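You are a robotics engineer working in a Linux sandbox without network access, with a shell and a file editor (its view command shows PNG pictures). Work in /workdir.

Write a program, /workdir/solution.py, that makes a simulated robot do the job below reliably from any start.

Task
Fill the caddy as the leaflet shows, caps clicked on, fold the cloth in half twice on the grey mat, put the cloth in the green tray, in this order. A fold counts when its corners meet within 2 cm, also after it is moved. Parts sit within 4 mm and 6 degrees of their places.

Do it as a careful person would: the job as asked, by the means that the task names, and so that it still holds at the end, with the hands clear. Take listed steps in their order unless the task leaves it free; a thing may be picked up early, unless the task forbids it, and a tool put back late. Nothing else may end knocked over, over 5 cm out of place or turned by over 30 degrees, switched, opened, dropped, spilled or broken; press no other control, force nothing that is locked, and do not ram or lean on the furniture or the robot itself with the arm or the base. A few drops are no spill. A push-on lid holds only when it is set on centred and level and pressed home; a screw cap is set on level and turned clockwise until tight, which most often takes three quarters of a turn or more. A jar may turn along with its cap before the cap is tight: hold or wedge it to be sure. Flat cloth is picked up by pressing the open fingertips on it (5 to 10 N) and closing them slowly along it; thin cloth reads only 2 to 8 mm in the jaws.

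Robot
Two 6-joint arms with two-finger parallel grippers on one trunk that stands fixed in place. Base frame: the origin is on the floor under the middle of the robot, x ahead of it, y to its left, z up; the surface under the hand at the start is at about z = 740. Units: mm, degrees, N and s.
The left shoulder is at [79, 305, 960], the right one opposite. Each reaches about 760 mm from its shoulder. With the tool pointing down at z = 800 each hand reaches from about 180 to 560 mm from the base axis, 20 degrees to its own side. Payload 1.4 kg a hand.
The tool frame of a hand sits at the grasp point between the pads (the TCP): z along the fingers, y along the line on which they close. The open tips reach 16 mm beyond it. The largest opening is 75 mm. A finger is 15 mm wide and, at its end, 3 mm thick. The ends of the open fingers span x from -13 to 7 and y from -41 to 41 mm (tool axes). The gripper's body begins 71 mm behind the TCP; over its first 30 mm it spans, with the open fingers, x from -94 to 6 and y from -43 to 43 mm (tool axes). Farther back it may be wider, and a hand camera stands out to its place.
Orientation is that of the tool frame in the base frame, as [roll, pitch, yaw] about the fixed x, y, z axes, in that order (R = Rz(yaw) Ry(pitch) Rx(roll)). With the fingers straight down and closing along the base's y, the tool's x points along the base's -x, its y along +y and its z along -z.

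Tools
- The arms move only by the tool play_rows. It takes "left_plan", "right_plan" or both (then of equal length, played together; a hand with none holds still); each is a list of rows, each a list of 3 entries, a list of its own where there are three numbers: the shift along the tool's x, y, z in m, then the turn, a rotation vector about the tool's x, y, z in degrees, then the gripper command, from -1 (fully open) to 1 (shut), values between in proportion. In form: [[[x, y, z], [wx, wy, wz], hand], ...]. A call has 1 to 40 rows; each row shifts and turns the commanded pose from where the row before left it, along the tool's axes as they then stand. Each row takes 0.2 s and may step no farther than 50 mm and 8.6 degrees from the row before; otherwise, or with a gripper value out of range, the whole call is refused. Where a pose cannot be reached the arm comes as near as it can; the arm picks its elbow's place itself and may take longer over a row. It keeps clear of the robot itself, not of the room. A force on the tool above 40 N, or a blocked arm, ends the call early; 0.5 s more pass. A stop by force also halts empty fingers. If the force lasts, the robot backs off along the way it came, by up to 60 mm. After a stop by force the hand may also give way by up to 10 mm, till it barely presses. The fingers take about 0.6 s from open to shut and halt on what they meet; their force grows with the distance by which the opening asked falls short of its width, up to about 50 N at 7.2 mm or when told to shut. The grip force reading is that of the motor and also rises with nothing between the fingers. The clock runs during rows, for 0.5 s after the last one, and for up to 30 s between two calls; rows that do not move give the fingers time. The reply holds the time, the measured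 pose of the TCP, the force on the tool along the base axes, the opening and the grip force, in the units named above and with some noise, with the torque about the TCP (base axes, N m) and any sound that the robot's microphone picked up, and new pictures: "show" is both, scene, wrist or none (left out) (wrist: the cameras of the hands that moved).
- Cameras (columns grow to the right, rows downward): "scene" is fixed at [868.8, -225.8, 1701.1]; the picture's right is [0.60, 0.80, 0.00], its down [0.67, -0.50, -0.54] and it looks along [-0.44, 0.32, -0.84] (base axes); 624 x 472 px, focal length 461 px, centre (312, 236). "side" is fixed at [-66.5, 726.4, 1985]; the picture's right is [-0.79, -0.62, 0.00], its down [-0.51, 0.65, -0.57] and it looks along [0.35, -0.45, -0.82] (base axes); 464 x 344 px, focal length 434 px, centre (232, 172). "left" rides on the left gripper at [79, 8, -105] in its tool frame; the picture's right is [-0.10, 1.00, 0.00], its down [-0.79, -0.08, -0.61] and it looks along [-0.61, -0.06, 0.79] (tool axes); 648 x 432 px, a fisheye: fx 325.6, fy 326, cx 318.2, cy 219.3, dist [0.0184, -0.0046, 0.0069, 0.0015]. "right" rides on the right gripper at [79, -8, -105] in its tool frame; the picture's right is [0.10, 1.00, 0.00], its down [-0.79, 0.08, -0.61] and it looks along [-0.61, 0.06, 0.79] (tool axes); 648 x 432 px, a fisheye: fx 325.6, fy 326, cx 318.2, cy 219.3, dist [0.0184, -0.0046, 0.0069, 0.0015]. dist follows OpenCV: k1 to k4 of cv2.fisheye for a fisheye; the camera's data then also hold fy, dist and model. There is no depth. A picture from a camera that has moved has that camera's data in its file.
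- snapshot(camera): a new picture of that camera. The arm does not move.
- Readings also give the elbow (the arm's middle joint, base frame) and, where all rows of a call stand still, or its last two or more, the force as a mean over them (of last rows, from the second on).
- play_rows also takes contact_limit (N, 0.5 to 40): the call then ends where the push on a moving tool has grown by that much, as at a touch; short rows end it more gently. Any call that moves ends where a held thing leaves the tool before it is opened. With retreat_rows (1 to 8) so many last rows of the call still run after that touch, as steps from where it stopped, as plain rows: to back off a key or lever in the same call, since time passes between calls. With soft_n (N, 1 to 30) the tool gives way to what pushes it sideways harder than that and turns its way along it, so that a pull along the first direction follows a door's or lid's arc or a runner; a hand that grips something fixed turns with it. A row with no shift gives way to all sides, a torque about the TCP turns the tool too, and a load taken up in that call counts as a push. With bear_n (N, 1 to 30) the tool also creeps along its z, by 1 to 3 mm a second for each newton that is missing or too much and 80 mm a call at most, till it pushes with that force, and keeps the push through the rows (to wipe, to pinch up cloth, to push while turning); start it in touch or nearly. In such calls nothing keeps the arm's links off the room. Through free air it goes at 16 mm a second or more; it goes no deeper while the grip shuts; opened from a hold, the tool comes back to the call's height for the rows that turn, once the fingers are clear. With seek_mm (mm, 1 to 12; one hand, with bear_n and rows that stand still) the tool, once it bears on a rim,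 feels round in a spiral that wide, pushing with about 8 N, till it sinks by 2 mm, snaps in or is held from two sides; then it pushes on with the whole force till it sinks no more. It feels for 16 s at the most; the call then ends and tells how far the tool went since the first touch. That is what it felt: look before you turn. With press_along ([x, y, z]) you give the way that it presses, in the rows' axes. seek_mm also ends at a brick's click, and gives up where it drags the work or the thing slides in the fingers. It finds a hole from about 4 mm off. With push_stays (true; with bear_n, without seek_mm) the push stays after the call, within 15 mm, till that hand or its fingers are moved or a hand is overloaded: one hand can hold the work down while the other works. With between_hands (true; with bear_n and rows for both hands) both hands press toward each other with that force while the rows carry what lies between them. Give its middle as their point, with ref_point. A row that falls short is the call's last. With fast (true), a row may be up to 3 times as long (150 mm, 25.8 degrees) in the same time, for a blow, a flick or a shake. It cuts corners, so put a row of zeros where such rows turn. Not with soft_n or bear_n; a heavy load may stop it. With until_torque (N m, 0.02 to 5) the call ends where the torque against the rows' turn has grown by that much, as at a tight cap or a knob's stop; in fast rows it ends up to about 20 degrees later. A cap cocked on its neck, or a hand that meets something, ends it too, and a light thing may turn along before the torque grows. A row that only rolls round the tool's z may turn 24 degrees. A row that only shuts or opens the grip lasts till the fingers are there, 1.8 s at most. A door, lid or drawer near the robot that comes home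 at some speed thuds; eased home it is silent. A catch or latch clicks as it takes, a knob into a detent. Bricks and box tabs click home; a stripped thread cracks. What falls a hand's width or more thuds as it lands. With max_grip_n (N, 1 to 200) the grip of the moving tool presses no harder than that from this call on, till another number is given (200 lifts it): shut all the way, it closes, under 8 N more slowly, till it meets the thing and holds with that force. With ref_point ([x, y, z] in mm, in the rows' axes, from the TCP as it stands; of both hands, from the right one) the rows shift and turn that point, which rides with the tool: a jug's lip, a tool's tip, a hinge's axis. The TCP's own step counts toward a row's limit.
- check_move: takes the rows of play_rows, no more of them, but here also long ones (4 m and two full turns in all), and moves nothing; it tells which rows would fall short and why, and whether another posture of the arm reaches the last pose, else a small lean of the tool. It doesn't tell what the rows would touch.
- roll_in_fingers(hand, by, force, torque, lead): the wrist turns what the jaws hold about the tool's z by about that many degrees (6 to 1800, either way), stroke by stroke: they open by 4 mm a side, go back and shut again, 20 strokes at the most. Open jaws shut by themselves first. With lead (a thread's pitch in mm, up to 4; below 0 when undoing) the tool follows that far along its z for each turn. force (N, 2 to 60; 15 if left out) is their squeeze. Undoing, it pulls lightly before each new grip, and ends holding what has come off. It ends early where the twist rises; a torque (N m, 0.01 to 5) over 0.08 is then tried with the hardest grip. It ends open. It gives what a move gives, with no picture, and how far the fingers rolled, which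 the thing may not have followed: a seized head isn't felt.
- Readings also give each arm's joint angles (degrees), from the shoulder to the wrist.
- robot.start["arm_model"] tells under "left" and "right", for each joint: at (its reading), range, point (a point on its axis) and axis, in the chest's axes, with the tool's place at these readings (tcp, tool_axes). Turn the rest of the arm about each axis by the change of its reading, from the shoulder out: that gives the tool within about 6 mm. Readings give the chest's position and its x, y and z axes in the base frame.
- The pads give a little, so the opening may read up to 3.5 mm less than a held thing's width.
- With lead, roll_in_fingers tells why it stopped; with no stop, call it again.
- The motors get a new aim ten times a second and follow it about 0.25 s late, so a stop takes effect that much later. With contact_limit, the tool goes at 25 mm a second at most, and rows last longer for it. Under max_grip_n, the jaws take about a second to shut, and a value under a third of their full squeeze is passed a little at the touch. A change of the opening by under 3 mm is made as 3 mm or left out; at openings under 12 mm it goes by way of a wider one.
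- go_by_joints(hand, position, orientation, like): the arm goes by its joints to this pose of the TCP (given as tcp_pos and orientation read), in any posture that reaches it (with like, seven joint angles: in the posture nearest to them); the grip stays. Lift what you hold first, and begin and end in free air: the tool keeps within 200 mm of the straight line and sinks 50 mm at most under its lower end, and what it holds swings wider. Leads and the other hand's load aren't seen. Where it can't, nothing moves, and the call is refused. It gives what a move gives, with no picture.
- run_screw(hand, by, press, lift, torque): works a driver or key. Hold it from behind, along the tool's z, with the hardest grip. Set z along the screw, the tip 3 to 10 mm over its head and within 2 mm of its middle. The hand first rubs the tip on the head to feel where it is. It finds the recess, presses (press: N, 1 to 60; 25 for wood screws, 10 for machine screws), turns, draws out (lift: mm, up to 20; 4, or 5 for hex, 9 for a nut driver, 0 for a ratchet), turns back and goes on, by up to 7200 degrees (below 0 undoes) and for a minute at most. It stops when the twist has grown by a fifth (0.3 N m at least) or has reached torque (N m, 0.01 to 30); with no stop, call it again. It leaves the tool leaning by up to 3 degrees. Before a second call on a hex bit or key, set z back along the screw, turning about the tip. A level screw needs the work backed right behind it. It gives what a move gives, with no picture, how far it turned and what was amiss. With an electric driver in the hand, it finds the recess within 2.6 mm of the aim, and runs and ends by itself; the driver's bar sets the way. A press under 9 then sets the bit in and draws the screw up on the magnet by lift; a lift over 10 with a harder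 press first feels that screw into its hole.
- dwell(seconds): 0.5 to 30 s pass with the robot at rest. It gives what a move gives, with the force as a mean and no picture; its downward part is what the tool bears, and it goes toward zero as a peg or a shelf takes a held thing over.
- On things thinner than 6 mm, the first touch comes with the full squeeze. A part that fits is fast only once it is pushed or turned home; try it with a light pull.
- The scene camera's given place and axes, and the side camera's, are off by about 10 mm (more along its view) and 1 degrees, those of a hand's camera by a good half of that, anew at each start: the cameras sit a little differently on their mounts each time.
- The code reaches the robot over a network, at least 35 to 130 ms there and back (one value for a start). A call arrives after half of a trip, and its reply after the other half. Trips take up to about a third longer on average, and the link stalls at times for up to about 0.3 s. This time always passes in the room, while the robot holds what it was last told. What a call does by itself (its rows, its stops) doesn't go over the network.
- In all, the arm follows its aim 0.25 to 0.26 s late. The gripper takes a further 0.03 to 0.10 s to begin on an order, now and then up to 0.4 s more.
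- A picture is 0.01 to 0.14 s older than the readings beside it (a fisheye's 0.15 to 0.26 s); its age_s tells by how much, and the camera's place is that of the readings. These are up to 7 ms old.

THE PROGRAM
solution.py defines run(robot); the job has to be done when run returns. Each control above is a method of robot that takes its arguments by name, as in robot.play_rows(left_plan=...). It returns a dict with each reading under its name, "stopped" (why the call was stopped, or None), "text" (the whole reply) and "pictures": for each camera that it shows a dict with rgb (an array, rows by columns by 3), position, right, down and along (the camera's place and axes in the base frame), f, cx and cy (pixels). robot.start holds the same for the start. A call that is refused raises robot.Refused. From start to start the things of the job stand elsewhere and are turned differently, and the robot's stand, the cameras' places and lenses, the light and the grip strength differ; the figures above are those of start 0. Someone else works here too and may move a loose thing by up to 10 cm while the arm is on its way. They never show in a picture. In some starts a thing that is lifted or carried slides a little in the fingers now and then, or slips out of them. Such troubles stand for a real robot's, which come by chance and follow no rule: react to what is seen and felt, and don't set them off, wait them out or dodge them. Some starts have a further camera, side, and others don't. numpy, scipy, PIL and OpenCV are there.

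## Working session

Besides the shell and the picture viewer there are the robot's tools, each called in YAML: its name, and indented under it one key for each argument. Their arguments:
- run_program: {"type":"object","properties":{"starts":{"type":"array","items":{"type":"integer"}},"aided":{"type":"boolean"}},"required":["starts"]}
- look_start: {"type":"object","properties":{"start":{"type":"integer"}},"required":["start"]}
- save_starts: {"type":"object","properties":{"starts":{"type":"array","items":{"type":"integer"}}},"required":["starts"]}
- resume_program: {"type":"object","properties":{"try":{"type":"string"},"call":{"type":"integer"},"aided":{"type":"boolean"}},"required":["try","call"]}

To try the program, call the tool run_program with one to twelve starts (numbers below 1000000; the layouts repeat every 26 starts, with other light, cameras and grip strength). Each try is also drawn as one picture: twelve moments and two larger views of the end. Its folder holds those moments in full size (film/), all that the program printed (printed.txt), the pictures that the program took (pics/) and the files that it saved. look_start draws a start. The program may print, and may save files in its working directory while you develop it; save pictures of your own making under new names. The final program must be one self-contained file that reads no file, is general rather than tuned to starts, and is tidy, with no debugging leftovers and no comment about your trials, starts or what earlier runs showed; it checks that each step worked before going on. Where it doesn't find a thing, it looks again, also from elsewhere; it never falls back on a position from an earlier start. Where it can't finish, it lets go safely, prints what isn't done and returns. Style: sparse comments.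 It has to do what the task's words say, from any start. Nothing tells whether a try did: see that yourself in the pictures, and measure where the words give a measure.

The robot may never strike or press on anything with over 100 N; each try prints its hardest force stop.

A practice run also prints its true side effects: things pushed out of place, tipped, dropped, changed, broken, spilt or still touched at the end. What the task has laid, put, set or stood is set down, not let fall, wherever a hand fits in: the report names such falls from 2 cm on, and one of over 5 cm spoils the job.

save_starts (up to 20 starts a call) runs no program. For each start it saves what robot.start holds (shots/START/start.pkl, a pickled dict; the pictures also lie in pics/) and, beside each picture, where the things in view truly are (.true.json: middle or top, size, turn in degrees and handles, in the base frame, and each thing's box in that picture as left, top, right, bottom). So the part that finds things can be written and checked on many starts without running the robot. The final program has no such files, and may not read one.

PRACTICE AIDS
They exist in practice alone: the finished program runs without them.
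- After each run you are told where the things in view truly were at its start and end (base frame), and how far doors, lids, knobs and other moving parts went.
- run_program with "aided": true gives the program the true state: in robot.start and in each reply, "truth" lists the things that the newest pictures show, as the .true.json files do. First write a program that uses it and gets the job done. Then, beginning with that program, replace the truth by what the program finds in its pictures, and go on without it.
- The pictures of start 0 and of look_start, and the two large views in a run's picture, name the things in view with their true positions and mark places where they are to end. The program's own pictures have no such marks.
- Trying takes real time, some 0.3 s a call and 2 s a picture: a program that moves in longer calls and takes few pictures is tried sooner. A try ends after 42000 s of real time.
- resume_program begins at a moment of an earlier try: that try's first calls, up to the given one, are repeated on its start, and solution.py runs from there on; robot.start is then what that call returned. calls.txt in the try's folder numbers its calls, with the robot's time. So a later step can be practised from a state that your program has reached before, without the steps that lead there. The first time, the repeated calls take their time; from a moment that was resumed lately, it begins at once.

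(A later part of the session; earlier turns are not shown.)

run_program:
  starts: [43,44,45,46,47,48,49,50,51,32,35,41]
  aided: true

```text
start 43: the program ran to its end; ended at 1418 s after 680 calls; force stops 0; side effects: none; picture: runs/154_start43/film.png
truly, at the start (base frame, mm): marker caddy middle [545.0, 237.0, 763.0], turned -96.0 degrees; black marker middle [373.0, 347.0, 755.0], turned -90.0 degrees; blue marker middle [373.0, 435.0, 755.0], turned -90.0 degrees; red marker middle [373.0, 305.0, 755.0], turned -90.0 degrees; green marker middle [373.0, 391.0, 755.0], turned -90.0 degrees; board eraser middle [605.0, 419.0, 755.0], turned 142.0 degrees; board spray bottle middle [338.0, 228.0, 798.0], turned -17.0 degrees; black marker cap middle [270.0, 293.0, 750.0], turned 165.0 degrees; blue marker cap middle [417.0, 198.0, 750.0], turned 142.0 degrees; red marker cap middle [645.0, 216.0, 750.0], turned 117.0 degrees; green marker cap middle [354.0, 155.0, 751.0], turned 98.0 degrees; cloth middle [521.0, -68.0, 744.0], its own corners [[337.0, 46.0, 743.0], [405.0, -252.0, 743.0], [704.0, -178.0, 741.0], [640.0, 104.0, 743.0]], 99% lying open; grey mat top [484.0, -55.0, 742.0], turned -90.0 degrees; tray top [549.0, -382.0, 744.0], turned -86.0 degrees
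truly, at the end (base frame, mm): marker caddy middle [529.0, 297.0, 763.0], turned -95.0 degrees; black marker middle [566.0, 360.0, 810.0], turned -123.0 degrees; blue marker middle [562.0, 315.0, 810.0], turned -53.0 degrees; red marker middle [557.0, 271.0, 810.0], turned -126.0 degrees; green marker middle [552.0, 228.0, 810.0], turned -132.0 degrees; board eraser middle [513.0, 327.0, 761.0], turned -95.0 degrees; board spray bottle middle [504.0, 237.0, 804.0], turned -43.0 degrees; black marker cap middle [566.0, 360.0, 864.0], turned 159.0 degrees; blue marker cap middle [562.0, 315.0, 864.0], turned 169.0 degrees; red marker cap middle [557.0, 271.0, 864.0], turned 156.0 degrees; green marker cap middle [552.0, 228.0, 864.0], turned -126.0 degrees; cloth middle [556.0, -403.0, 748.0], its own corners [[637.0, -466.0, 763.0], [627.0, -470.0, 750.0], [631.0, -470.0, 745.0], [637.0, -459.0, 760.0]], 27% lying open; grey mat top [484.0, -55.0, 742.0], turned -90.0 degrees; tray top [545.0, -383.0, 744.0], turned -88.0 degrees
calls 680 real 1738

start 44: the program ran to its end; ended at 1315 s after 701 calls; force stops 0; side effects: none; picture: runs/154_start44/film.png
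truly, at the start (base frame, mm): marker caddy middle [691.0, 256.0, 763.0], turned 2.0 degrees; black marker middle [473.0, 397.0, 755.0], turned -90.0 degrees; blue marker middle [473.0, 485.0, 755.0], turned -90.0 degrees; red marker middle [473.0, 355.0, 755.0], turned -90.0 degrees; green marker middle [473.0, 441.0, 755.0], turned -90.0 degrees; board eraser middle [718.0, 420.0, 755.0], turned 51.0 degrees; board spray bottle middle [516.0, 222.0, 798.0], turned 91.0 degrees; black marker cap middle [392.0, 222.0, 750.0], turned -145.0 degrees; blue marker cap middle [440.0, 222.0, 750.0], turned -79.0 degrees; red marker cap middle [358.0, 466.0, 750.0], turned -42.0 degrees; green marker cap middle [533.0, 302.0, 750.0], turned -52.0 degrees; cloth middle [584.0, -5.0, 744.0], its own corners [[413.0, 127.0, 743.0], [450.0, -176.0, 743.0], [755.0, -132.0, 743.0], [720.0, 153.0, 743.0]], 99% lying open; grey mat top [584.0, -5.0, 742.0], turned -90.0 degrees; tray top [759.0, -339.0, 744.0], turned -96.0 degrees
truly, at the end (base frame, mm): marker caddy middle [691.0, 256.0, 763.0], turned 2.0 degrees; black marker middle [624.0, 283.0, 810.0], turned -133.0 degrees; blue marker middle [668.0, 285.0, 810.0], turned -152.0 degrees; red marker middle [713.0, 287.0, 810.0], turned -133.0 degrees; green marker middle [755.0, 289.0, 810.0], turned -125.0 degrees; board eraser middle [666.0, 235.0, 761.0], turned 2.0 degrees; board spray bottle middle [754.0, 237.0, 804.0], turned 115.0 degrees; black marker cap middle [624.0, 283.0, 864.0], turned 133.0 degrees; blue marker cap middle [668.0, 285.0, 864.0], turned -169.0 degrees; red marker cap middle [713.0, 287.0, 864.0], turned -179.0 degrees; green marker cap middle [755.0, 289.0, 864.0], turned 128.0 degrees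; cloth middle [747.0, -363.0, 761.0], its own corners [[816.0, -446.0, 771.0], [812.0, -433.0, 746.0], [705.0, -204.0, 776.0], [827.0, -439.0, 789.0]], 27% lying open; grey mat top [584.0, -5.0, 742.0], turned -90.0 degrees; tray top [745.0, -339.0, 744.0], turned -97.0 degrees
calls 701 real 1752

start 45: the program ran to its end; ended at 1329 s after 670 calls; force stops 0; side effects: none; picture: runs/154_start45/film.png
truly, at the start (base frame, mm): marker caddy middle [594.0, 340.0, 763.0], turned 20.0 degrees; black marker middle [373.0, 397.0, 755.0], turned -90.0 degrees; blue marker middle [373.0, 485.0, 755.0], turned -90.0 degrees; red marker middle [373.0, 355.0, 755.0], turned -90.0 degrees; green marker middle [373.0, 441.0, 755.0], turned -90.0 degrees; board eraser middle [714.0, 474.0, 755.0], turned -168.0 degrees; board spray bottle middle [455.0, 248.0, 798.0], turned 80.0 degrees; black marker cap middle [329.0, 261.0, 750.0], turned -118.0 degrees; blue marker cap middle [257.0, 318.0, 750.0], turned -71.0 degrees; red marker cap middle [521.0, 462.0, 750.0], turned 68.0 degrees; green marker cap middle [276.0, 413.0, 750.0], turned -89.0 degrees; cloth middle [507.0, -25.0, 744.0], its own corners [[322.0, 87.0, 743.0], [393.0, -210.0, 743.0], [691.0, -132.0, 741.0], [624.0, 148.0, 743.0]], 99% lying open; grey mat top [484.0, -5.0, 742.0], turned -90.0 degrees; tray top [647.0, -322.0, 744.0], turned -82.0 degrees
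truly, at the end (base frame, mm): marker caddy middle [594.0, 340.0, 763.0], turned 20.0 degrees; black marker middle [522.0, 346.0, 810.0], turned -123.0 degrees; blue marker middle [564.0, 362.0, 810.0], turned -127.0 degrees; red marker middle [604.0, 376.0, 810.0], turned -114.0 degrees; green marker middle [646.0, 391.0, 810.0], turned -123.0 degrees; board eraser middle [576.0, 312.0, 761.0], turned -160.0 degrees; board spray bottle middle [659.0, 341.0, 804.0], turned 107.0 degrees; black marker cap middle [522.0, 346.0, 864.0], turned 153.0 degrees; blue marker cap middle [564.0, 362.0, 864.0], turned 140.0 degrees; red marker cap middle [604.0, 376.0, 864.0], turned 149.0 degrees; green marker cap middle [646.0, 391.0, 864.0], turned 163.0 degrees; cloth middle [641.0, -351.0, 753.0], its own corners [[719.0, -421.0, 745.0], [720.0, -411.0, 747.0], [718.0, -409.0, 745.0], [723.0, -399.0, 754.0]], 25% lying open; grey mat top [484.0, -5.0, 742.0], turned -90.0 degrees; tray top [630.0, -333.0, 744.0], turned -84.0 degrees
calls 670 real 1729

start 46: the program ran to its end; ended at 1104 s after 563 calls; force stops 0; side effects: none; picture: runs/154_start46/film.png
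truly, at the start (base frame, mm): marker caddy middle [478.0, 255.0, 763.0], turned -85.0 degrees; black marker middle [323.0, 347.0, 755.0], turned -90.0 degrees; blue marker middle [323.0, 435.0, 755.0], turned -90.0 degrees; red marker middle [323.0, 305.0, 755.0], turned -90.0 degrees; green marker middle [323.0, 391.0, 755.0], turned -90.0 degrees; board eraser middle [468.0, 405.0, 755.0], turned 8.0 degrees; board spray bottle middle [364.0, 215.0, 798.0], turned -176.0 degrees; black marker cap middle [289.0, 151.0, 750.0], turned 169.0 degrees; blue marker cap middle [383.0, 150.0, 750.0], turned 16.0 degrees; red marker cap middle [564.0, 329.0, 750.0], turned -90.0 degrees; green marker cap middle [579.0, 263.0, 750.0], turned -129.0 degrees; cloth middle [396.0, -65.0, 744.0], its own corners [[214.0, 51.0, 741.0], [278.0, -247.0, 743.0], [578.0, -176.0, 743.0], [517.0, 106.0, 743.0]], 99% lying open; grey mat top [434.0, -55.0, 742.0], turned -90.0 degrees; tray top [592.0, -380.0, 744.0], turned -102.0 degrees
truly, at the end (base frame, mm): marker caddy middle [478.0, 255.0, 763.0], turned -85.0 degrees; black marker middle [502.0, 324.0, 810.0], turned -112.0 degrees; blue marker middle [505.0, 279.0, 810.0], turned -97.0 degrees; red marker middle [511.0, 237.0, 810.0], turned -150.0 degrees; green marker middle [515.0, 193.0, 810.0], turned -49.0 degrees; board eraser middle [455.0, 280.0, 761.0], turned -84.0 degrees; board spray bottle middle [464.0, 193.0, 804.0], turned 127.0 degrees; black marker cap middle [502.0, 324.0, 864.0], turned 102.0 degrees; blue marker cap middle [505.0, 279.0, 864.0], turned 134.0 degrees; red marker cap middle [511.0, 237.0, 864.0], turned 155.0 degrees; green marker cap middle [515.0, 193.0, 864.0], turned -144.0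 degrees; cloth middle [382.0, -62.0, 745.0], its own corners [[465.0, 79.0, 743.0], [442.0, -209.0, 754.0], [441.0, -216.0, 743.0], [433.0, 88.0, 743.0]], 51% lying open; grey mat top [434.0, -55.0, 742.0], turned -90.0 degrees; tray top [592.0, -380.0, 744.0], turned -102.0 degrees
STUCK stopped in row 2 (right hand): the held thing left the tool; the commanded pose is now the measured one
calls 563 real 1455

start 47: the program ran to its end; ended at 1204 s after 591 calls; force stops 0; side effects: none; picture: runs/154_start47/film.png
truly, at the start (base frame, mm): marker caddy middle [605.0, 261.0, 763.0], turned -141.0 degrees; black marker middle [373.0, 347.0, 755.0], turned -90.0 degrees; blue marker middle [373.0, 435.0, 755.0], turned -90.0 degrees; red marker middle [373.0, 305.0, 755.0], turned -90.0 degrees; green marker middle [373.0, 391.0, 755.0], turned -90.0 degrees; board eraser middle [635.0, 418.0, 755.0], turned -29.0 degrees; board spray bottle middle [365.0, 224.0, 798.0], turned 97.0 degrees; black marker cap middle [474.0, 282.0, 750.0], turned 130.0 degrees; blue marker cap middle [299.0, 168.0, 750.0], turned -164.0 degrees; red marker cap middle [459.0, 169.0, 750.0], turned 7.0 degrees; green marker cap middle [377.0, 165.0, 750.0], turned 116.0 degrees; cloth middle [524.0, -80.0, 744.0], its own corners [[355.0, 56.0, 743.0], [386.0, -248.0, 743.0], [692.0, -211.0, 741.0], [663.0, 76.0, 743.0]], 99% lying open; grey mat top [484.0, -55.0, 742.0], turned -90.0 degrees; tray top [708.0, -372.0, 744.0], turned -86.0 degrees
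truly, at the end (base frame, mm): marker caddy middle [605.0, 261.0, 763.0], turned -140.0 degrees; black marker middle [674.0, 280.0, 810.0], turned -128.0 degrees; blue marker middle [641.0, 252.0, 810.0], turned -134.0 degrees; red marker middle [607.0, 224.0, 810.0], turned -145.0 degrees; green marker middle [574.0, 196.0, 810.0], turned -43.0 degrees; board eraser middle [612.0, 292.0, 761.0], turned 39.0 degrees; board spray bottle middle [544.0, 237.0, 804.0], turned -3.0 degrees; black marker cap middle [674.0, 280.0, 864.0], turned 119.0 degrees; blue marker cap middle [641.0, 252.0, 864.0], turned 147.0 degrees; red marker cap middle [607.0, 224.0, 864.0], turned 120.0 degrees; green marker cap middle [574.0, 196.0, 864.0], turned -110.0 degrees; cloth middle [694.0, -388.0, 749.0], its own corners [[785.0, -439.0, 763.0], [769.0, -451.0, 755.0], [774.0, -448.0, 746.0], [781.0, -436.0, 764.0]], 28% lying open; grey mat top [484.0, -55.0, 742.0], turned -90.0 degrees; tray top [690.0, -373.0, 744.0], turned -86.0 degrees
calls 591 real 1641

start 48: the program ran to its end; ended at 689 s after 339 calls; force stops 0; side effects: none; picture: runs/154_start48/film.png
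truly, at the start (base frame, mm): marker caddy middle [589.0, 200.0, 763.0], turned -90.0 degrees; black marker middle [423.0, 297.0, 755.0], turned -90.0 degrees; blue marker middle [423.0, 385.0, 755.0], turned -90.0 degrees; red marker middle [423.0, 255.0, 755.0], turned -90.0 degrees; green marker middle [423.0, 341.0, 755.0], turned -90.0 degrees; board eraser middle [595.0, 369.0, 755.0], turned -155.0 degrees; board spray bottle middle [480.0, 180.0, 798.0], turned -35.0 degrees; black marker cap middle [350.0, 95.0, 750.0], turned 29.0 degrees; blue marker cap middle [322.0, 309.0, 750.0], turned 0.0 degrees; red marker cap middle [674.0, 239.0, 750.0], turned 13.0 degrees; green marker cap middle [475.0, 123.0, 750.0], turned -176.0 degrees; cloth middle [582.0, -85.0, 744.0], its own corners [[408.0, 44.0, 743.0], [451.0, -259.0, 743.0], [755.0, -209.0, 741.0], [715.0, 77.0, 743.0]], 99% lying open; grey mat top [534.0, -105.0, 742.0], turned -90.0 degrees; tray top [609.0, -443.0, 744.0], turned -91.0 degrees
truly, at the end (base frame, mm): marker caddy middle [589.0, 200.0, 763.0], turned -90.0 degrees; black marker middle [619.0, 266.0, 810.0], turned -69.0 degrees; blue marker middle [619.0, 222.0, 810.0], turned -105.0 degrees; red marker middle [619.0, 179.0, 810.0], turned -115.0 degrees; green marker middle [618.0, 134.0, 810.0], turned -55.0 degrees; board eraser middle [595.0, 369.0, 755.0], turned -155.0 degrees; board spray bottle middle [480.0, 180.0, 798.0], turned -35.0 degrees; black marker cap middle [350.0, 95.0, 750.0], turned 29.0 degrees; blue marker cap middle [322.0, 309.0, 750.0], turned 0.0 degrees; red marker cap middle [674.0, 239.0, 750.0], turned 13.0 degrees; green marker cap middle [618.0, 134.0, 864.0], turned -117.0 degrees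; cloth middle [582.0, -85.0, 744.0], its own corners [[408.0, 44.0, 743.0], [451.0, -259.0, 743.0], [755.0, -209.0, 741.0], [715.0, 77.0, 743.0]], 99% lying open; grey mat top [534.0, -105.0, 742.0], turned -90.0 degrees; tray top [609.0, -443.0, 744.0], turned -91.0 degrees
STUCK the red cap is not in its place
calls 339 real 810

start 49: the program ran to its end; ended at 527 s after 267 calls; force stops 0; side effects: none; picture: runs/154_start49/film.png
truly, at the start (base frame, mm): marker caddy middle [540.0, 184.0, 763.0], turned -91.0 degrees; black marker middle [373.0, 297.0, 755.0], turned -90.0 degrees; blue marker middle [373.0, 385.0, 755.0], turned -90.0 degrees; red marker middle [373.0, 255.0, 755.0], turned -90.0 degrees; green marker middle [373.0, 341.0, 755.0], turned -90.0 degrees; board eraser middle [633.0, 368.0, 755.0], turned -149.0 degrees; board spray bottle middle [518.0, 320.0, 798.0], turned -155.0 degrees; black marker cap middle [306.0, 106.0, 750.0], turned 169.0 degrees; blue marker cap middle [408.0, 153.0, 750.0], turned 133.0 degrees; red marker cap middle [688.0, 108.0, 750.0], turned 177.0 degrees; green marker cap middle [425.0, 99.0, 750.0], turned -174.0 degrees; cloth middle [439.0, -120.0, 744.0], its own corners [[269.0, 13.0, 741.0], [304.0, -290.0, 743.0], [609.0, -248.0, 743.0], [576.0, 38.0, 743.0]], 99% lying open; grey mat top [484.0, -105.0, 742.0], turned -90.0 degrees; tray top [595.0, -416.0, 744.0], turned -98.0 degrees
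truly, at the end (base frame, mm): marker caddy middle [540.0, 184.0, 763.0], turned -92.0 degrees; black marker middle [572.0, 248.0, 810.0], turned -78.0 degrees; blue marker middle [571.0, 204.0, 810.0], turned -60.0 degrees; red marker middle [569.0, 161.0, 810.0], turned -84.0 degrees; green marker middle [569.0, 117.0, 810.0], turned -34.0 degrees; board eraser middle [633.0, 368.0, 755.0], turned -149.0 degrees; board spray bottle middle [518.0, 320.0, 798.0], turned -155.0 degrees; black marker cap middle [306.0, 106.0, 750.0], turned 169.0 degrees; blue marker cap middle [408.0, 153.0, 750.0], turned 133.0 degrees; red marker cap middle [690.0, 194.0, 750.0], turned 94.0 degrees; green marker cap middle [569.0, 117.0, 864.0], turned -133.0 degrees; cloth middle [439.0, -120.0, 744.0], its own corners [[269.0, 13.0, 741.0], [304.0, -290.0, 743.0], [609.0, -248.0, 743.0], [576.0, 38.0, 743.0]], 99% lying open; grey mat top [484.0, -105.0, 742.0], turned -90.0 degrees; tray top [595.0, -416.0, 744.0], turned -98.0 degrees
STUCK the red cap is not in its place
calls 267 real 711

start 50: the program ran to its end; ended at 1182 s after 599 calls; force stops 0; side effects: none; picture: runs/154_start50/film.png
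truly, at the start (base frame, mm): marker caddy middle [494.0, 211.0, 763.0], turned -103.0 degrees; black marker middle [323.0, 297.0, 755.0], turned -90.0 degrees; blue marker middle [323.0, 385.0, 755.0], turned -90.0 degrees; red marker middle [323.0, 255.0, 755.0], turned -90.0 degrees; green marker middle [323.0, 341.0, 755.0], turned -90.0 degrees; board eraser middle [544.0, 371.0, 755.0], turned -23.0 degrees; board spray bottle middle [612.0, 156.0, 798.0], turned 4.0 degrees; black marker cap middle [314.0, 115.0, 750.0], turned 28.0 degrees; blue marker cap middle [235.0, 128.0, 750.0], turned -21.0 degrees; red marker cap middle [294.0, 151.0, 750.0], turned -113.0 degrees; green marker cap middle [276.0, 432.0, 750.0], turned -65.0 degrees; cloth middle [481.0, -129.0, 744.0], its own corners [[315.0, 10.0, 743.0], [340.0, -294.0, 743.0], [647.0, -263.0, 741.0], [623.0, 24.0, 743.0]], 99% lying open; grey mat top [434.0, -105.0, 742.0], turned -90.0 degrees; tray top [644.0, -424.0, 744.0], turned -105.0 degrees
truly, at the end (base frame, mm): marker caddy middle [494.0, 211.0, 763.0], turned -103.0 degrees; black marker middle [539.0, 269.0, 810.0], turned -131.0 degrees; blue marker middle [528.0, 227.0, 810.0], turned -68.0 degrees; red marker middle [519.0, 184.0, 810.0], turned -64.0 degrees; green marker middle [508.0, 140.0, 810.0], turned -58.0 degrees; board eraser middle [481.0, 244.0, 761.0], turned 77.0 degrees; board spray bottle middle [460.0, 158.0, 804.0], turned -45.0 degrees; black marker cap middle [539.0, 269.0, 864.0], turned 126.0 degrees; blue marker cap middle [528.0, 227.0, 864.0], turned 147.0 degrees; red marker cap middle [519.0, 184.0, 864.0], turned -134.0 degrees; green marker cap middle [508.0, 140.0, 864.0], turned -163.0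 degrees; cloth middle [638.0, -440.0, 748.0], its own corners [[691.0, -528.0, 750.0], [686.0, -530.0, 749.0], [685.0, -528.0, 745.0], [699.0, -521.0, 756.0]], 27% lying open; grey mat top [434.0, -105.0, 742.0], turned -90.0 degrees; tray top [629.0, -424.0, 744.0], turned -106.0 degrees
calls 599 real 1632

start 51: the program ran to its end; ended at 1318 s after 708 calls; force stops 0; side effects: none; picture: runs/154_start51/film.png
truly, at the start (base frame, mm): marker caddy middle [531.0, 236.0, 763.0], turned -93.0 degrees; black marker middle [373.0, 347.0, 755.0], turned -90.0 degrees; blue marker middle [373.0, 435.0, 755.0], turned -90.0 degrees; red marker middle [373.0, 305.0, 755.0], turned -90.0 degrees; green marker middle [373.0, 391.0, 755.0], turned -90.0 degrees; board eraser middle [633.0, 394.0, 755.0], turned -176.0 degrees; board spray bottle middle [641.0, 237.0, 798.0], turned -132.0 degrees; black marker cap middle [423.0, 211.0, 750.0], turned -44.0 degrees; blue marker cap middle [662.0, 304.0, 750.0], turned 117.0 degrees; red marker cap middle [472.0, 390.0, 750.0], turned 93.0 degrees; green marker cap middle [269.0, 402.0, 750.0], turned 58.0 degrees; cloth middle [486.0, -24.0, 744.0], its own corners [[313.0, 106.0, 743.0], [355.0, -197.0, 743.0], [659.0, -149.0, 743.0], [619.0, 137.0, 743.0]], 99% lying open; grey mat top [484.0, -55.0, 742.0], turned -90.0 degrees; tray top [612.0, -365.0, 744.0], turned -86.0 degrees
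truly, at the end (base frame, mm): marker caddy middle [532.0, 236.0, 763.0], turned -93.0 degrees; black marker middle [565.0, 300.0, 810.0], turned -129.0 degrees; blue marker middle [563.0, 257.0, 810.0], turned -67.0 degrees; red marker middle [560.0, 214.0, 810.0], turned -146.0 degrees; green marker middle [558.0, 169.0, 810.0], turned -60.0 degrees; board eraser middle [514.0, 264.0, 768.0], turned 87.0 degrees; board spray bottle middle [510.0, 177.0, 804.0], turned -169.0 degrees; black marker cap middle [565.0, 300.0, 864.0], turned 134.0 degrees; blue marker cap middle [563.0, 257.0, 864.0], turned -162.0 degrees; red marker cap middle [560.0, 214.0, 864.0], turned 159.0 degrees; green marker cap middle [558.0, 169.0, 864.0], turned -178.0 degrees; cloth middle [605.0, -389.0, 748.0], its own corners [[688.0, -458.0, 750.0], [671.0, -462.0, 749.0], [674.0, -460.0, 748.0], [688.0, -447.0, 749.0]], 27% lying open; grey mat top [484.0, -55.0, 742.0], turned -90.0 degrees; tray top [596.0, -374.0, 744.0], turned -90.0 degrees
calls 708 real 1721

start 32: the program ran to its end; ended at 1189 s after 597 calls; force stops 0; side effects: none; picture: runs/154_start32/film.png
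truly, at the start (base frame, mm): marker caddy middle [545.0, 317.0, 763.0], turned 88.0 degrees; black marker middle [323.0, 397.0, 755.0], turned -90.0 degrees; blue marker middle [323.0, 485.0, 755.0], turned -90.0 degrees; red marker middle [323.0, 355.0, 755.0], turned -90.0 degrees; green marker middle [323.0, 441.0, 755.0], turned -90.0 degrees; board eraser middle [494.0, 482.0, 755.0], turned 7.0 degrees; board spray bottle middle [415.0, 212.0, 798.0], turned 90.0 degrees; black marker cap middle [208.0, 421.0, 750.0], turned -66.0 degrees; blue marker cap middle [341.0, 232.0, 750.0], turned -174.0 degrees; red marker cap middle [415.0, 297.0, 750.0], turned -3.0 degrees; green marker cap middle [333.0, 305.0, 750.0], turned -129.0 degrees; cloth middle [410.0, 6.0, 744.0], its own corners [[239.0, 139.0, 743.0], [276.0, -165.0, 743.0], [581.0, -122.0, 743.0], [546.0, 165.0, 743.0]], 99% lying open; grey mat top [434.0, -5.0, 742.0], turned -90.0 degrees; tray top [505.0, -336.0, 744.0], turned -95.0 degrees
truly, at the end (base frame, mm): marker caddy middle [541.0, 317.0, 763.0], turned 68.0 degrees; black marker middle [488.0, 267.0, 810.0], turned -125.0 degrees; blue marker middle [505.0, 309.0, 810.0], turned -127.0 degrees; red marker middle [522.0, 349.0, 810.0], turned -130.0 degrees; green marker middle [537.0, 389.0, 810.0], turned -105.0 degrees; board eraser middle [548.0, 284.0, 761.0], turned 68.0 degrees; board spray bottle middle [582.0, 368.0, 804.0], turned 52.0 degrees; black marker cap middle [488.0, 267.0, 864.0], turned -154.0 degrees; blue marker cap middle [505.0, 309.0, 864.0], turned -96.0 degrees; red marker cap middle [522.0, 349.0, 864.0], turned 158.0 degrees; green marker cap middle [537.0, 389.0, 864.0], turned 131.0 degrees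; cloth middle [525.0, -354.0, 752.0], its own corners [[571.0, -437.0, 787.0], [574.0, -423.0, 761.0], [570.0, -431.0, 753.0], [581.0, -431.0, 785.0]], 25% lying open; grey mat top [434.0, -5.0, 742.0], turned -90.0 degrees; tray top [505.0, -336.0, 744.0], turned -95.0 degrees
calls 597 real 1622

start 35: the program ran to its end; ended at 1951 s after 898 calls; force stops 0; side effects: none; picture: runs/154_start35/film.png
truly, at the start (base frame, mm): marker caddy middle [582.0, 322.0, 763.0], turned 65.0 degrees; black marker middle [373.0, 397.0, 755.0], turned -90.0 degrees; blue marker middle [373.0, 485.0, 755.0], turned -90.0 degrees; red marker middle [373.0, 355.0, 755.0], turned -90.0 degrees; green marker middle [373.0, 441.0, 755.0], turned -90.0 degrees; board eraser middle [562.0, 470.0, 755.0], turned -5.0 degrees; board spray bottle middle [333.0, 272.0, 798.0], turned -104.0 degrees; black marker cap middle [276.0, 460.0, 750.0], turned 119.0 degrees; blue marker cap middle [436.0, 239.0, 750.0], turned 45.0 degrees; red marker cap middle [266.0, 327.0, 750.0], turned -142.0 degrees; green marker cap middle [263.0, 205.0, 750.0], turned -49.0 degrees; cloth middle [459.0, -14.0, 744.0], its own corners [[303.0, 136.0, 743.0], [307.0, -169.0, 743.0], [615.0, -159.0, 743.0], [611.0, 129.0, 743.0]], 100% lying open; grey mat top [484.0, -5.0, 742.0], turned -90.0 degrees; tray top [659.0, -333.0, 744.0], turned -99.0 degrees
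truly, at the end (base frame, mm): marker caddy middle [581.0, 322.0, 763.0], turned 64.0 degrees; black marker middle [526.0, 277.0, 810.0], turned -136.0 degrees; blue marker middle [545.0, 315.0, 810.0], turned -126.0 degrees; red marker middle [564.0, 355.0, 810.0], turned -124.0 degrees; green marker middle [583.0, 394.0, 810.0], turned -106.0 degrees; board eraser middle [587.0, 288.0, 761.0], turned 65.0 degrees; board spray bottle middle [625.0, 369.0, 804.0], turned -159.0 degrees; black marker cap middle [526.0, 277.0, 864.0], turned 30.0 degrees; blue marker cap middle [545.0, 315.0, 864.0], turned 157.0 degrees; red marker cap middle [564.0, 355.0, 864.0], turned 147.0 degrees; green marker cap middle [583.0, 394.0, 864.0], turned 143.0 degrees; cloth middle [656.0, -350.0, 752.0], its own corners [[717.0, -441.0, 756.0], [706.0, -418.0, 757.0], [707.0, -423.0, 752.0], [704.0, -425.0, 785.0]], 26% lying open; grey mat top [484.0, -5.0, 742.0], turned -90.0 degrees; tray top [645.0, -332.0, 744.0], turned -98.0 degrees
calls 898 real 2374

start 41: the program ran to its end; ended at 1209 s after 620 calls; force stops 0; side effects: none; picture: runs/154_start41/film.png
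truly, at the start (base frame, mm): marker caddy middle [584.0, 212.0, 764.0], turned 44.0 degrees; black marker middle [373.0, 347.0, 755.0], turned -90.0 degrees; blue marker middle [373.0, 435.0, 755.0], turned -90.0 degrees; red marker middle [373.0, 305.0, 755.0], turned -90.0 degrees; green marker middle [373.0, 391.0, 755.0], turned -90.0 degrees; board eraser middle [639.0, 396.0, 755.0], turned -171.0 degrees; board spray bottle middle [513.0, 364.0, 798.0], turned -111.0 degrees; black marker cap middle [440.0, 250.0, 750.0], turned 77.0 degrees; blue marker cap middle [390.0, 174.0, 750.0], turned -156.0 degrees; red marker cap middle [291.0, 245.0, 750.0], turned 103.0 degrees; green marker cap middle [272.0, 350.0, 750.0], turned 65.0 degrees; cloth middle [450.0, -87.0, 744.0], its own corners [[284.0, 52.0, 743.0], [309.0, -252.0, 743.0], [616.0, -221.0, 743.0], [592.0, 67.0, 743.0]], 99% lying open; grey mat top [484.0, -55.0, 742.0], turned -90.0 degrees; tray top [641.0, -386.0, 744.0], turned -89.0 degrees
truly, at the end (base frame, mm): marker caddy middle [584.0, 212.0, 764.0], turned 44.0 degrees; black marker middle [516.0, 188.0, 811.0], turned -77.0 degrees; blue marker middle [547.0, 218.0, 811.0], turned -54.0 degrees; red marker middle [578.0, 249.0, 811.0], turned -132.0 degrees; green marker middle [610.0, 280.0, 810.0], turned -50.0 degrees; board eraser middle [577.0, 178.0, 763.0], turned -135.0 degrees; board spray bottle middle [641.0, 241.0, 805.0], turned -48.0 degrees; black marker cap middle [516.0, 189.0, 866.0], turned -157.0 degrees; blue marker cap middle [547.0, 219.0, 865.0], turned -59.0 degrees; red marker cap middle [578.0, 249.0, 865.0], turned 127.0 degrees; green marker cap middle [610.0, 281.0, 865.0], turned 165.0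 degrees; cloth middle [636.0, -403.0, 752.0], its own corners [[711.0, -473.0, 754.0], [702.0, -469.0, 753.0], [708.0, -474.0, 745.0], [712.0, -467.0, 753.0]], 25% lying open; grey mat top [484.0, -55.0, 742.0], turned -90.0 degrees; tray top [634.0, -388.0, 744.0], turned -91.0 degrees
calls 620 real 1543
```

```bash
cd /workdir; ./uv.sh 154 FOLD_AGAIN gripped freed STOW | cut -c1-250; python3 cad.py 154; ./sm.sh 154 100 6
```

```text
32: F1 0,-5|-9,10 F2 13,-1,3|-4,8,2|5,4,5 S19/19 gripped 3,1,29|-4,-1,-1|-1,-1,24 S31/8 freed 6,-3,34|-4,8,8|7,8,32 S35/14 STOW 6,-3,34|-4,8,8|7,8,32 S35/14
35: F1 -3,-11|-8,7 F2 16,11,0|-13,3,2|-9,-12,15 S37/34 gripped 22,1,-3|-4,0,0|-8,-2,17 S36/30 freed 20,-3,4|-6,1,6|0,-6,35 S37/26 STOW 20,-4,4|-4,3,5|-1,-4,33 S36/25
41: F1 -10,-9|-13,2 F2 0,-3,4|-8,-4,2|-1,1,7 S10/9 gripped 1,0,1|-11,1,1|-2,1,4 S13/13 freed 1,2,11|-9,-2,8|-3,7,9 S12/11 STOW 1,3,9|-7,-1,8|-3,7,8 S11/10
43: d(11,14,17) F1 -6,-9|-9,2 F2 4,3,2|-8,-4,2|-1,1,4 S15/15 gripped 3,0,11|-8,1,1|-4,1,12 S15/11 freed 2,8,18|-4,-1,6|-4,12,18 S22/14 STOW 0,7,18|-2,-4,5|-6,11,15 S20/15
44: d(11,14,17) F1 -6,-9|-9,3 F2 21,5,0|-2,5,2|4,9,18 S25/23 gripped 21,-8,18|-1,-1,5|-4,0,31 S31/27 freed 260,-52,1|248,-52,-26|261,-42,17 S266/266 STOW 264,-30,-5|252,-27,-30|264,-17,13 S266/266
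45: F1 -9,-3|-4,7 F2 3,-14,3|-2,19,7|-6,2,8 S34/34 gripped 2,-1,6|-5,1,1|-11,2,19 S22/13 freed -1,-1,13|-5,2,13|-14,7,21 S26/16 STOW 11,-6,0|3,0,2|-6,10,9 S24/22
46: F1 40,-10|2,7 STUCK stopped in row 2 (right hand): the hel
47: d(11,14,17) F1 -8,-7|-9,11 F2 4,4,5|-9,2,2|-1,4,9 S13/13 gripped 1,-1,16|-6,-1,1|-5,1,5 S17/8 freed 6,18,17|-6,-6,13|-1,16,19 S28/27 STOW -1,14,17|0,-6,9|-6,13,18 S23/20
48: d(11,14,17) STUCK the red cap is not in its place fill p
49: STUCK the red cap is not in its place fill p
50: d(11,14,17) F1 -7,-7|-7,2 F2 -2,1,3|-4,3,2|-4,8,17 S19/9 gripped -1,0,9|-1,1,1|-4,1,2 S9/4 freed 1,10,6|1,6,5|-1,17,9 S19/17 STOW 4,4,5|2,-1,4|4,15,11 S19/16
51: d(11,14,17) F1 -6,-9|-10,2 F2 7,-1,3|-6,-3,2|-3,3,5 S13/13 gripped 6,-1,11|-11,1,0|-6,1,5 S20/16 freed 6,6,13|-6,2,2|-3,14,9 S17/14 STOW 8,12,2|-1,-4,1|-1,19,1 S23/23
32  -0.2,0.4/0 1.1,0.4/0 0.6,-0.4/0 -0.7,0.7/0 -1.0,1.1/0 1.6,1.1/0
35  1.4,-0.3/0 -0.1,-0.7/0 0.2,-0.3/0 -0.4,-0.2/0 -0.9,-0.3/0 0.5,1.1/0
41  0.4,-0.0/1 -0.4,0.0/1 -0.6,0.8/1 -0.1,0.9/1 -1.7,0.4/1 0.1,1.3/1
43  0.0,1.4/0 1.2,1.3/0 1.5,0.2/0 0.7,-1.1/0 -1.5,1.4/0 1.0,0.3/0
44  -0.0,-0.7/0 0.0,-0.2/0 1.1,0.2/0 -0.9,0.7/0 1.3,-0.1/0 1.3,-1.2/0
45  0.4,0.3/0 1.3,0.9/0 -0.3,0.4/0 0.3,0.1/0 0.5,-0.2/0 0.4,-1.3/0
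46  -0.6,-0.1/0 0.4,-1.0/0 -1.2,1.3/0 -1.0,1.5/0 0.1,-0.7/0 -0.5,0.6/0
47  0.9,-0.2/0 0.2,0.0/0 0.3,-0.4/0 -0.5,-0.1/0 1.7,0.8/0 1.2,-0.8/0
48  0.0,0.0/0 0.0,0.0/0 -1.0,0.0/0 0.0,-1.0/0 - -
49  0.9,-0.3/0 0.9,0.3/0 -0.0,-0.2/0 -0.1,1.3/0 - -
50  -0.6,0.8/0 -1.2,-0.5/0 -1.3,0.4/0 0.0,-0.4/0 -2.2,-0.1/0 -1.7,-1.2/0
51  0.4,-0.4/0 -0.6,-0.1/0 -1.5,-0.9/0 -0.5,-0.5/0 -0.0,0.6/20 -0.9,1.1/0
== runs/154_start32
stand ['eraser'] [ 90.   19.4 104.  103.8  32.4 107.8 103.8  22.4 107.8 103.8  21.5 107.8 103.8  21.
BRING caddy 80
stand ['eraser'] [ 90.   19.5 104.  103.8  32.5 107.8 103.8  22.4 107.8 103.8  21.5 107.8 103.8  21.
red cap 2 294
black cap 2 382
snap at: 15 15 12 12  last: checkpoint 597 stow
== runs/154_start35
   JUMP 281 black marker cap [276. 460. 750.] [285. 497. 750.]
   JUMP 282 black marker cap [285. 497. 750.] [261. 500. 750.]
   JUMP 284 black marker cap [263. 500. 750.] [275. 530. 750.]
   STUCK the black cap was missed 286
black cap 2 325
   JUMP 357 board eraser [589. 283. 778.] [598. 287. 778.]
snap at: 15 12 27 15  last: checkpoint 898 stow
== runs/154_start41
   JUMP 247 blue marker cap [390. 174. 750.] [405. 148. 750.]
   JUMP 247 red marker cap [291. 245. 750.] [353. 184. 750.]
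   STUCK the red cap has moved 248
red cap 2 288
eraser 2 393
   JUMP 573 tray [ 641. -386.  744.] [ 565. -377.  744.]
snap at: 15 15 15 12  last: checkpoint 620 stow
== runs/154_start43
   JUMP 79 marker caddy [545. 237. 763.] [529. 297. 763.]
black cap 2 254
blue cap 2 300
   STUCK the red cap has moved 340
   STUCK the red cap does not go in 360
red cap 2 369
snap at: 12 15 15 18  last: checkpoint 680 stow
== runs/154_start44
green cap 2 297
eraser 2 436
   JUMP 693 tray [ 573. -324.  744.] [ 743. -339.  744.]
   JUMP 693 green tray [ 573. -324.  755.] [ 743. -339.  755.]
snap at: 15 12 15 12  last: checkpoint 701 stow
== runs/154_start45
   STUCK the red cap does not go in 271
red cap 2 311
eraser 2 411
   JUMP 579 tray [ 647. -322.  744.] [ 531. -330.  744.]
   JUMP 579 green tray [ 647. -322.  755.] [ 531. -330.  755.]
   JUMP 660 tray [ 531. -330.  744.] [ 628. -334.  744.]
snap at: 15 15 15 15  last: checkpoint 670 stow
== runs/154_start46
BRING green cap 80
   STUCK the green cap has moved 88
BRING green cap 89
red cap 2 322
STUCK stopped in row 2 (right hand): the held thing left the tool; the commanded pose is now the mea
snap at: 15 15 15 12  last: checkpoint 542 fold-once
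== runs/154_start47
   JUMP 527 tray [ 703. -371.  744.] [ 539. -372.  744.]
   JUMP 527 green tray [ 703. -371.  755.] [ 539. -372.  755.]
   JUMP 583 tray [ 537. -371.  744.] [ 684. -374.  744.]
   JUMP 583 green tray [ 537. -371.  755.] [ 684. -374.  755.]
snap at: 15 12 15 15  last: checkpoint 591 stow
== runs/154_start48
   STUCK the red cap was not found 284
   STUCK the red cap was not found 337
STUCK the red cap is not in its place fill place
snap at: 15  last: checkpoint 235 green-cap
== runs/154_start49
BRING red cap 80
   JUMP 81 red marker cap [688. 108. 750.] [693. 140. 750.]
   JUMP 82 red marker cap [693. 140. 750.] [690. 194. 750.]
   STUCK no hand can bring the red cap to its place 252
   STUCK no hand can bring the red cap to its place 254
red cap 2 254
snap at: 12  last: checkpoint 250 green-cap
== runs/154_start50
   JUMP 213 red marker cap [294. 151. 750.] [298. 162. 750.]
   JUMP 537 tray [ 643. -424.  744.] [ 557. -424.  744.]
   JUMP 537 green tray [ 643. -424.  755.] [ 557. -424.  755.]
   JUMP 591 tray [ 557. -423.  744.] [ 623. -423.  744.]
   JUMP 591 green tray [ 557. -423.  755.] [ 623. -423.  755.]
snap at: 15 15 12 12  last: checkpoint 599 stow
== runs/154_start51
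   STUCK the green cap does not go in 256
green cap 2 298
   STUCK no hand can bring the eraser to its place 516
   JUMP 645 tray [ 612. -365.  744.] [ 569. -376.  744.]
   JUMP 645 green tray [ 612. -365.  755.] [ 569. -376.  755.]
   JUMP 700 tray [ 568. -377.  744.] [ 596. -374.  744.]
snap at: 15 15 15 15  last: checkpoint 708 stow
```

```bash
cd /workdir && cat > f2.sh <<'E'
#!/bin/bash
# f2.sh RUN starts... : fold-2 log in (u,v,z)
R=$1; shift
python3 - $R "$@" <<'PY'
import sys,re,numpy as np
for s in sys.argv[2:]:
    t=open(f'runs/{sys.argv[1]}_start{s}/out.txt',errors='ignore').read();site=re.search(r'site.* (\w+)\n',t)[1];t=t[t.find('FOLD_ONCE'):t.find('FOLD_AGAIN')];o=[]
    for l in t.split('\n')[1:]:
        l=re.sub(r' +',' ',l).strip();w=l.split(' ')[0]
        if 'SPREAD' in l:
            P=[np.array(p.split(','),float) for p in l.split('|')[1:4]]
            o.append(w+' '+'|'.join('%d,%d,%d'%(round((p[0]-p[1])*.707),round((p[0]+p[1])*.707),p[2]) for p in P))
        elif w in('pin','pinch','inset','@c3','blue'): o.append(re.sub(r'@c3 |\.(?=[ \]])|inner |pinch ','',l))
    print(s,site,'; '.join(o))
PY
E
chmod +x f2.sh; ./f2.sh 154 44 35 32 45 43 41
```

```text
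44 left pin [25 -4] [35 -1]; left tilt 12 z -0.6 2.2 -> 0.9 slid 0.9 opening 3.5; blue 0.00 21; inset -23 27; laid33 -45,7,26|-6,6,13|-34,-6,12; laid f-36,12 t-34,13; open f-36,8 t-20,20; iron f-14,6 t-5,20; rub f-12,5 t6,17; iron f-4,5 t8,16; rub f-3,5 t6,17; up f-13,38 t7,17 v4; above 22,1,0|-3,6,1|7,4,16; above 22,2,0|-3,6,2|4,6,18; above 22,2,0|-3,6,2|4,6,18; above 21,5,0|-2,5,2|4,9,18; above 21,5,0|-2,5,2|4,9,18
35 left pin [27 -3] [34 3]; left tilt 8 z 2.1 4.6 -> 3.8 slid 0.8 opening 3.2; blue 0.00 21; inset -25 25; laid28 -48,6,35|-9,4,10|-35,-4,9; laid f-36,11 t-35,10; open f-34,9 t-30,18; iron f-11,8 t-6,14; rub f-11,8 t-4,13; iron f-5,8 t-1,13; rub f-4,9 t1,13; up f-8,42 t-4,17 v-4; above 16,12,0|-13,4,1|-4,-4,16; above 16,11,0|-13,4,1|-8,-10,15; above 16,11,0|-13,3,2|-9,-12,15
32 left pin [29 1] [34 5]; left tilt 8 z 0.6 3.3 -> 2.1 slid 0.4 opening 2.9; blue 0.00 21; inset -23 25; laid18 -37,12,30|-11,9,10|-36,1,23; laid f-33,13 t-36,24; open f-33,8 t-21,14; iron f-17,6 t-5,6; rub f-18,5 t-7,8; iron f-8,7 t3,3; rub f-6,7 t7,3; up f-13,36 t5,6 v4; above 13,-1,3|-4,8,2|5,4,5
45 left pin [27 5] [35 2]; left tilt 9 z -0.7 2.1 -> 1.2 slid -1.8 opening 3.0; blue 0.00 21; inset -24 24; laid16 -36,11,33|-7,18,12|-33,4,19; laid f-32,15 t-33,20; open f-35,7 t-22,8; iron f-20,6 t-13,6; rub f-20,5 t-14,6; iron f-12,5 t-7,6; rub f-13,5 t-10,6; up f-10,37 t-9,9 v-2; above 2,-11,4|-3,18,8|-9,-1,8; above 3,-14,3|-2,19,7|-6,2,8
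43 left pin [26 -1] [36 2]; left tilt 9 z -0.4 2.1 -> 1.6 slid -0.5 opening 1.9; blue 0.00 21; inset -24 26; laid21 -39,2,14|-6,-5,2|-41,0,18; laid f-38,11 t-41,19; open f-35,10 t-21,12; iron f-12,4 t-18,4; rub f-11,5 t-18,4; iron f-7,5 t-19,6; rub f-7,5 t-19,6; up f-12,42 t-19,6 v1; above 2,2,1|-11,-4,2|-19,2,5; above 3,3,2|-9,-4,2|-3,3,4; above 4,3,2|-8,-4,2|-1,1,4
41 left pin [23 2] [36 2]; left tilt 8 z -0.2 2.5 -> 1.9 slid -1.4 opening 2.2; blue 0.00 21; inset -25 24; laid25 -37,0,18|-8,-5,9|-37,1,18; laid f-34,12 t-37,19; open f-35,9 t-21,11; iron f-14,5 t-6,5; rub f-12,5 t-3,4; iron f-6,5 t-1,2; rub f-4,5 t0,2; up f-14,36 t-2,7 v-2; above 0,-3,4|-8,-4,2|-2,-2,6; above 0,-3,4|-8,-4,2|-1,1,7
```

```bash
cd /workdir && cat > t79.py <<'E'
# F2 state -> freed / final, sorted by c0 u
import glob,re,sys,numpy as np
rows=[]
def uv(l):
    P=[np.array(p.split(','),float) for p in l.split('|')[1:4]]
    return [(round((p[0]-p[1])*.707),round((p[0]+p[1])*.707),int(p[2])) for p in P],int(re.search(r'SPREAD (\d+)',l)[1])
for d in glob.glob('runs/1[4-9][0-9]_start*'):
    r=int(d[5:8])
    if not int(sys.argv[1])<=r<=int(sys.argv[2]): continue
    t=open(d+'/out.txt',errors='ignore').read()
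    L=[re.findall(r'\n%s .*SPREAD.*'%k,t) for k in('FOLD_AGAIN','freed','STOW')]
    if not all(L): continue
    (a,sa),(b,sb),(c,sc)=[uv(l[-1]) for l in L]
    if sc>100: continue
    f=lambda a:'|'.join('%d,%d,%d'%p for p in a)
    rows.append((a[0][0],'%s %s >%s S%d %d %d'%(d[5:].replace('_start','/'),f(a),f(b),sa,sb,sc)))
print('\n'.join(r for _,r in sorted(rows)))
E
python3 t79.py 146 153
```

```text
146/5 -11,-12,4|-5,-1,6|-10,0,16 >-7,-3,3|-4,1,2|-21,7,17 S19 28 25
147/8 -7,-1,7|-4,1,7|-6,0,11 >-2,1,9|1,1,9|-1,1,11 S12 11 9
153/20 -5,-2,3|7,0,4|-6,2,9 >-2,-1,7|2,-6,-11|-4,0,8 S14 21 26
148/4 -4,1,7|1,1,9|-10,4,18 >0,1,3|6,0,2|-18,3,21 S21 31 31
148/5 -3,6,3|-3,-7,3|-6,6,8 >-4,3,2|-2,-2,2|-11,8,4 S14 15 16
147/10 -2,6,7|-1,-4,8|-4,3,11 >2,-1,10|2,-2,8|-1,1,12 S12 12 9
147/3 -2,-1,8|-1,-4,8|-4,0,12 >0,-8,4|0,-8,2|-1,-5,7 S13 9 8
151/5 -2,2,4|-1,2,2|-3,4,8 >1,1,7|1,-1,6|0,3,8 S9 8 8
146/4 -1,17,3|1,-4,8|-5,-8,9 >6,-3,4|4,-13,5|-1,-2,11 S26 14 17
148/0 -1,4,5|1,-6,7|-6,4,7 >-15,5,4|-4,-1,7|-23,6,5 S12 23 24
149/13 -1,-6,3|-8,-1,2|-3,-3,5 >-1,-4,3|-1,-1,2|0,-3,8 S8 8 8
149/23 -1,1,9|-9,21,12|-5,-12,21 >54,25,7|2,23,6|51,17,20 S34 60 57
149/24 -1,1,3|-1,1,2|-3,3,5 >0,1,12|0,0,11|-3,4,11 S6 12 10
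151/3 -1,-1,6|1,-3,4|-4,1,8 >1,0,8|2,-1,6|1,1,9 S9 9 9
146/3 0,3,5|-2,8,3|-4,-2,9 >3,1,12|0,1,6|-3,1,15 S12 15 11
153/24 0,4,4|-3,0,2|-4,1,6 >4,6,11|0,3,7|-1,1,13 S7 13 8
147/11 1,11,5|-4,-3,4|-1,9,10 >-2,-4,10|0,1,9|-4,9,12 S14 15 22
147/12 1,1,5|1,-2,4|-5,5,10 >5,2,5|4,1,3|3,4,6 S12 8 8
149/15 1,10,4|-1,0,4|-4,5,13 >1,1,9|1,-1,7|-3,1,16 S14 16 15
151/0 1,28,0|-4,4,3|-1,1,7 >1,11,-9|1,-4,1|4,1,4 S28 18 19
146/14 2,4,9|4,0,8|-5,-2,11 >3,4,24|4,0,18|-4,1,22 S12 25 13
148/13 2,8,3|-4,2,2|3,-4,5 >5,-1,9|2,-1,2|6,3,10 S12 12 12
148/18 3,-10,4|2,1,4|-10,-7,15 >1,-6,17|1,-6,6|-27,8,19 S19 34 34
151/14 3,7,3|-7,10,2|-2,5,5 >3,8,3|-5,13,2|2,5,4 S12 14 11
151/24 3,1,4|3,4,3|-1,5,6 >1,-1,10|1,0,9|1,2,11 S8 11 9
149/2 4,4,3|-5,2,2|0,-1,5 >4,2,13|-4,1,6|0,-1,12 S9 14 14
151/18 4,3,4|-1,4,2|-6,6,15 >4,11,14|-1,8,6|-16,17,26 S17 35 36
149/4 6,3,3|1,8,1|-3,3,6 >6,1,12|2,-1,6|-6,7,9 S9 13 14
153/14 6,1,3|1,6,2|-1,5,5 >4,-1,25|1,1,14|-4,4,16 S8 25 11
149/0 8,-6,8|4,6,7|-11,-16,19 >25,-23,11|16,-18,13|16,-33,27 S29 45 45
153/3 8,-1,1|-4,5,1|-2,-2,6 >11,5,11|1,7,-1|1,12,5 S13 16 15
147/14 9,2,2|-1,4,2|1,2,5 >10,6,25|1,4,9|-4,8,9 S11 28 19
149/18 9,9,2|-5,2,2|-6,2,16 >11,-1,7|-8,0,14|4,16,15 S22 22 24
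151/15 9,-13,0|-4,16,3|-1,3,7 >6,-1,20|-10,3,4|-3,0,18 S32 22 31
149/22 11,-1,3|1,6,1|-8,6,22 >7,4,9|2,2,7|-16,7,28 S27 33 22
151/4 13,-2,3|6,7,2|-8,0,12 >15,11,26|-1,7,12|-9,15,15 S24 32 30
153/23 14,-13,0|-12,16,4|0,4,9 >10,7,22|-9,21,2|-4,8,13 S39 31 35
151/22 15,8,6|5,4,4|5,-2,8 >13,6,12|2,-1,16|4,10,28 S18 30 23
```

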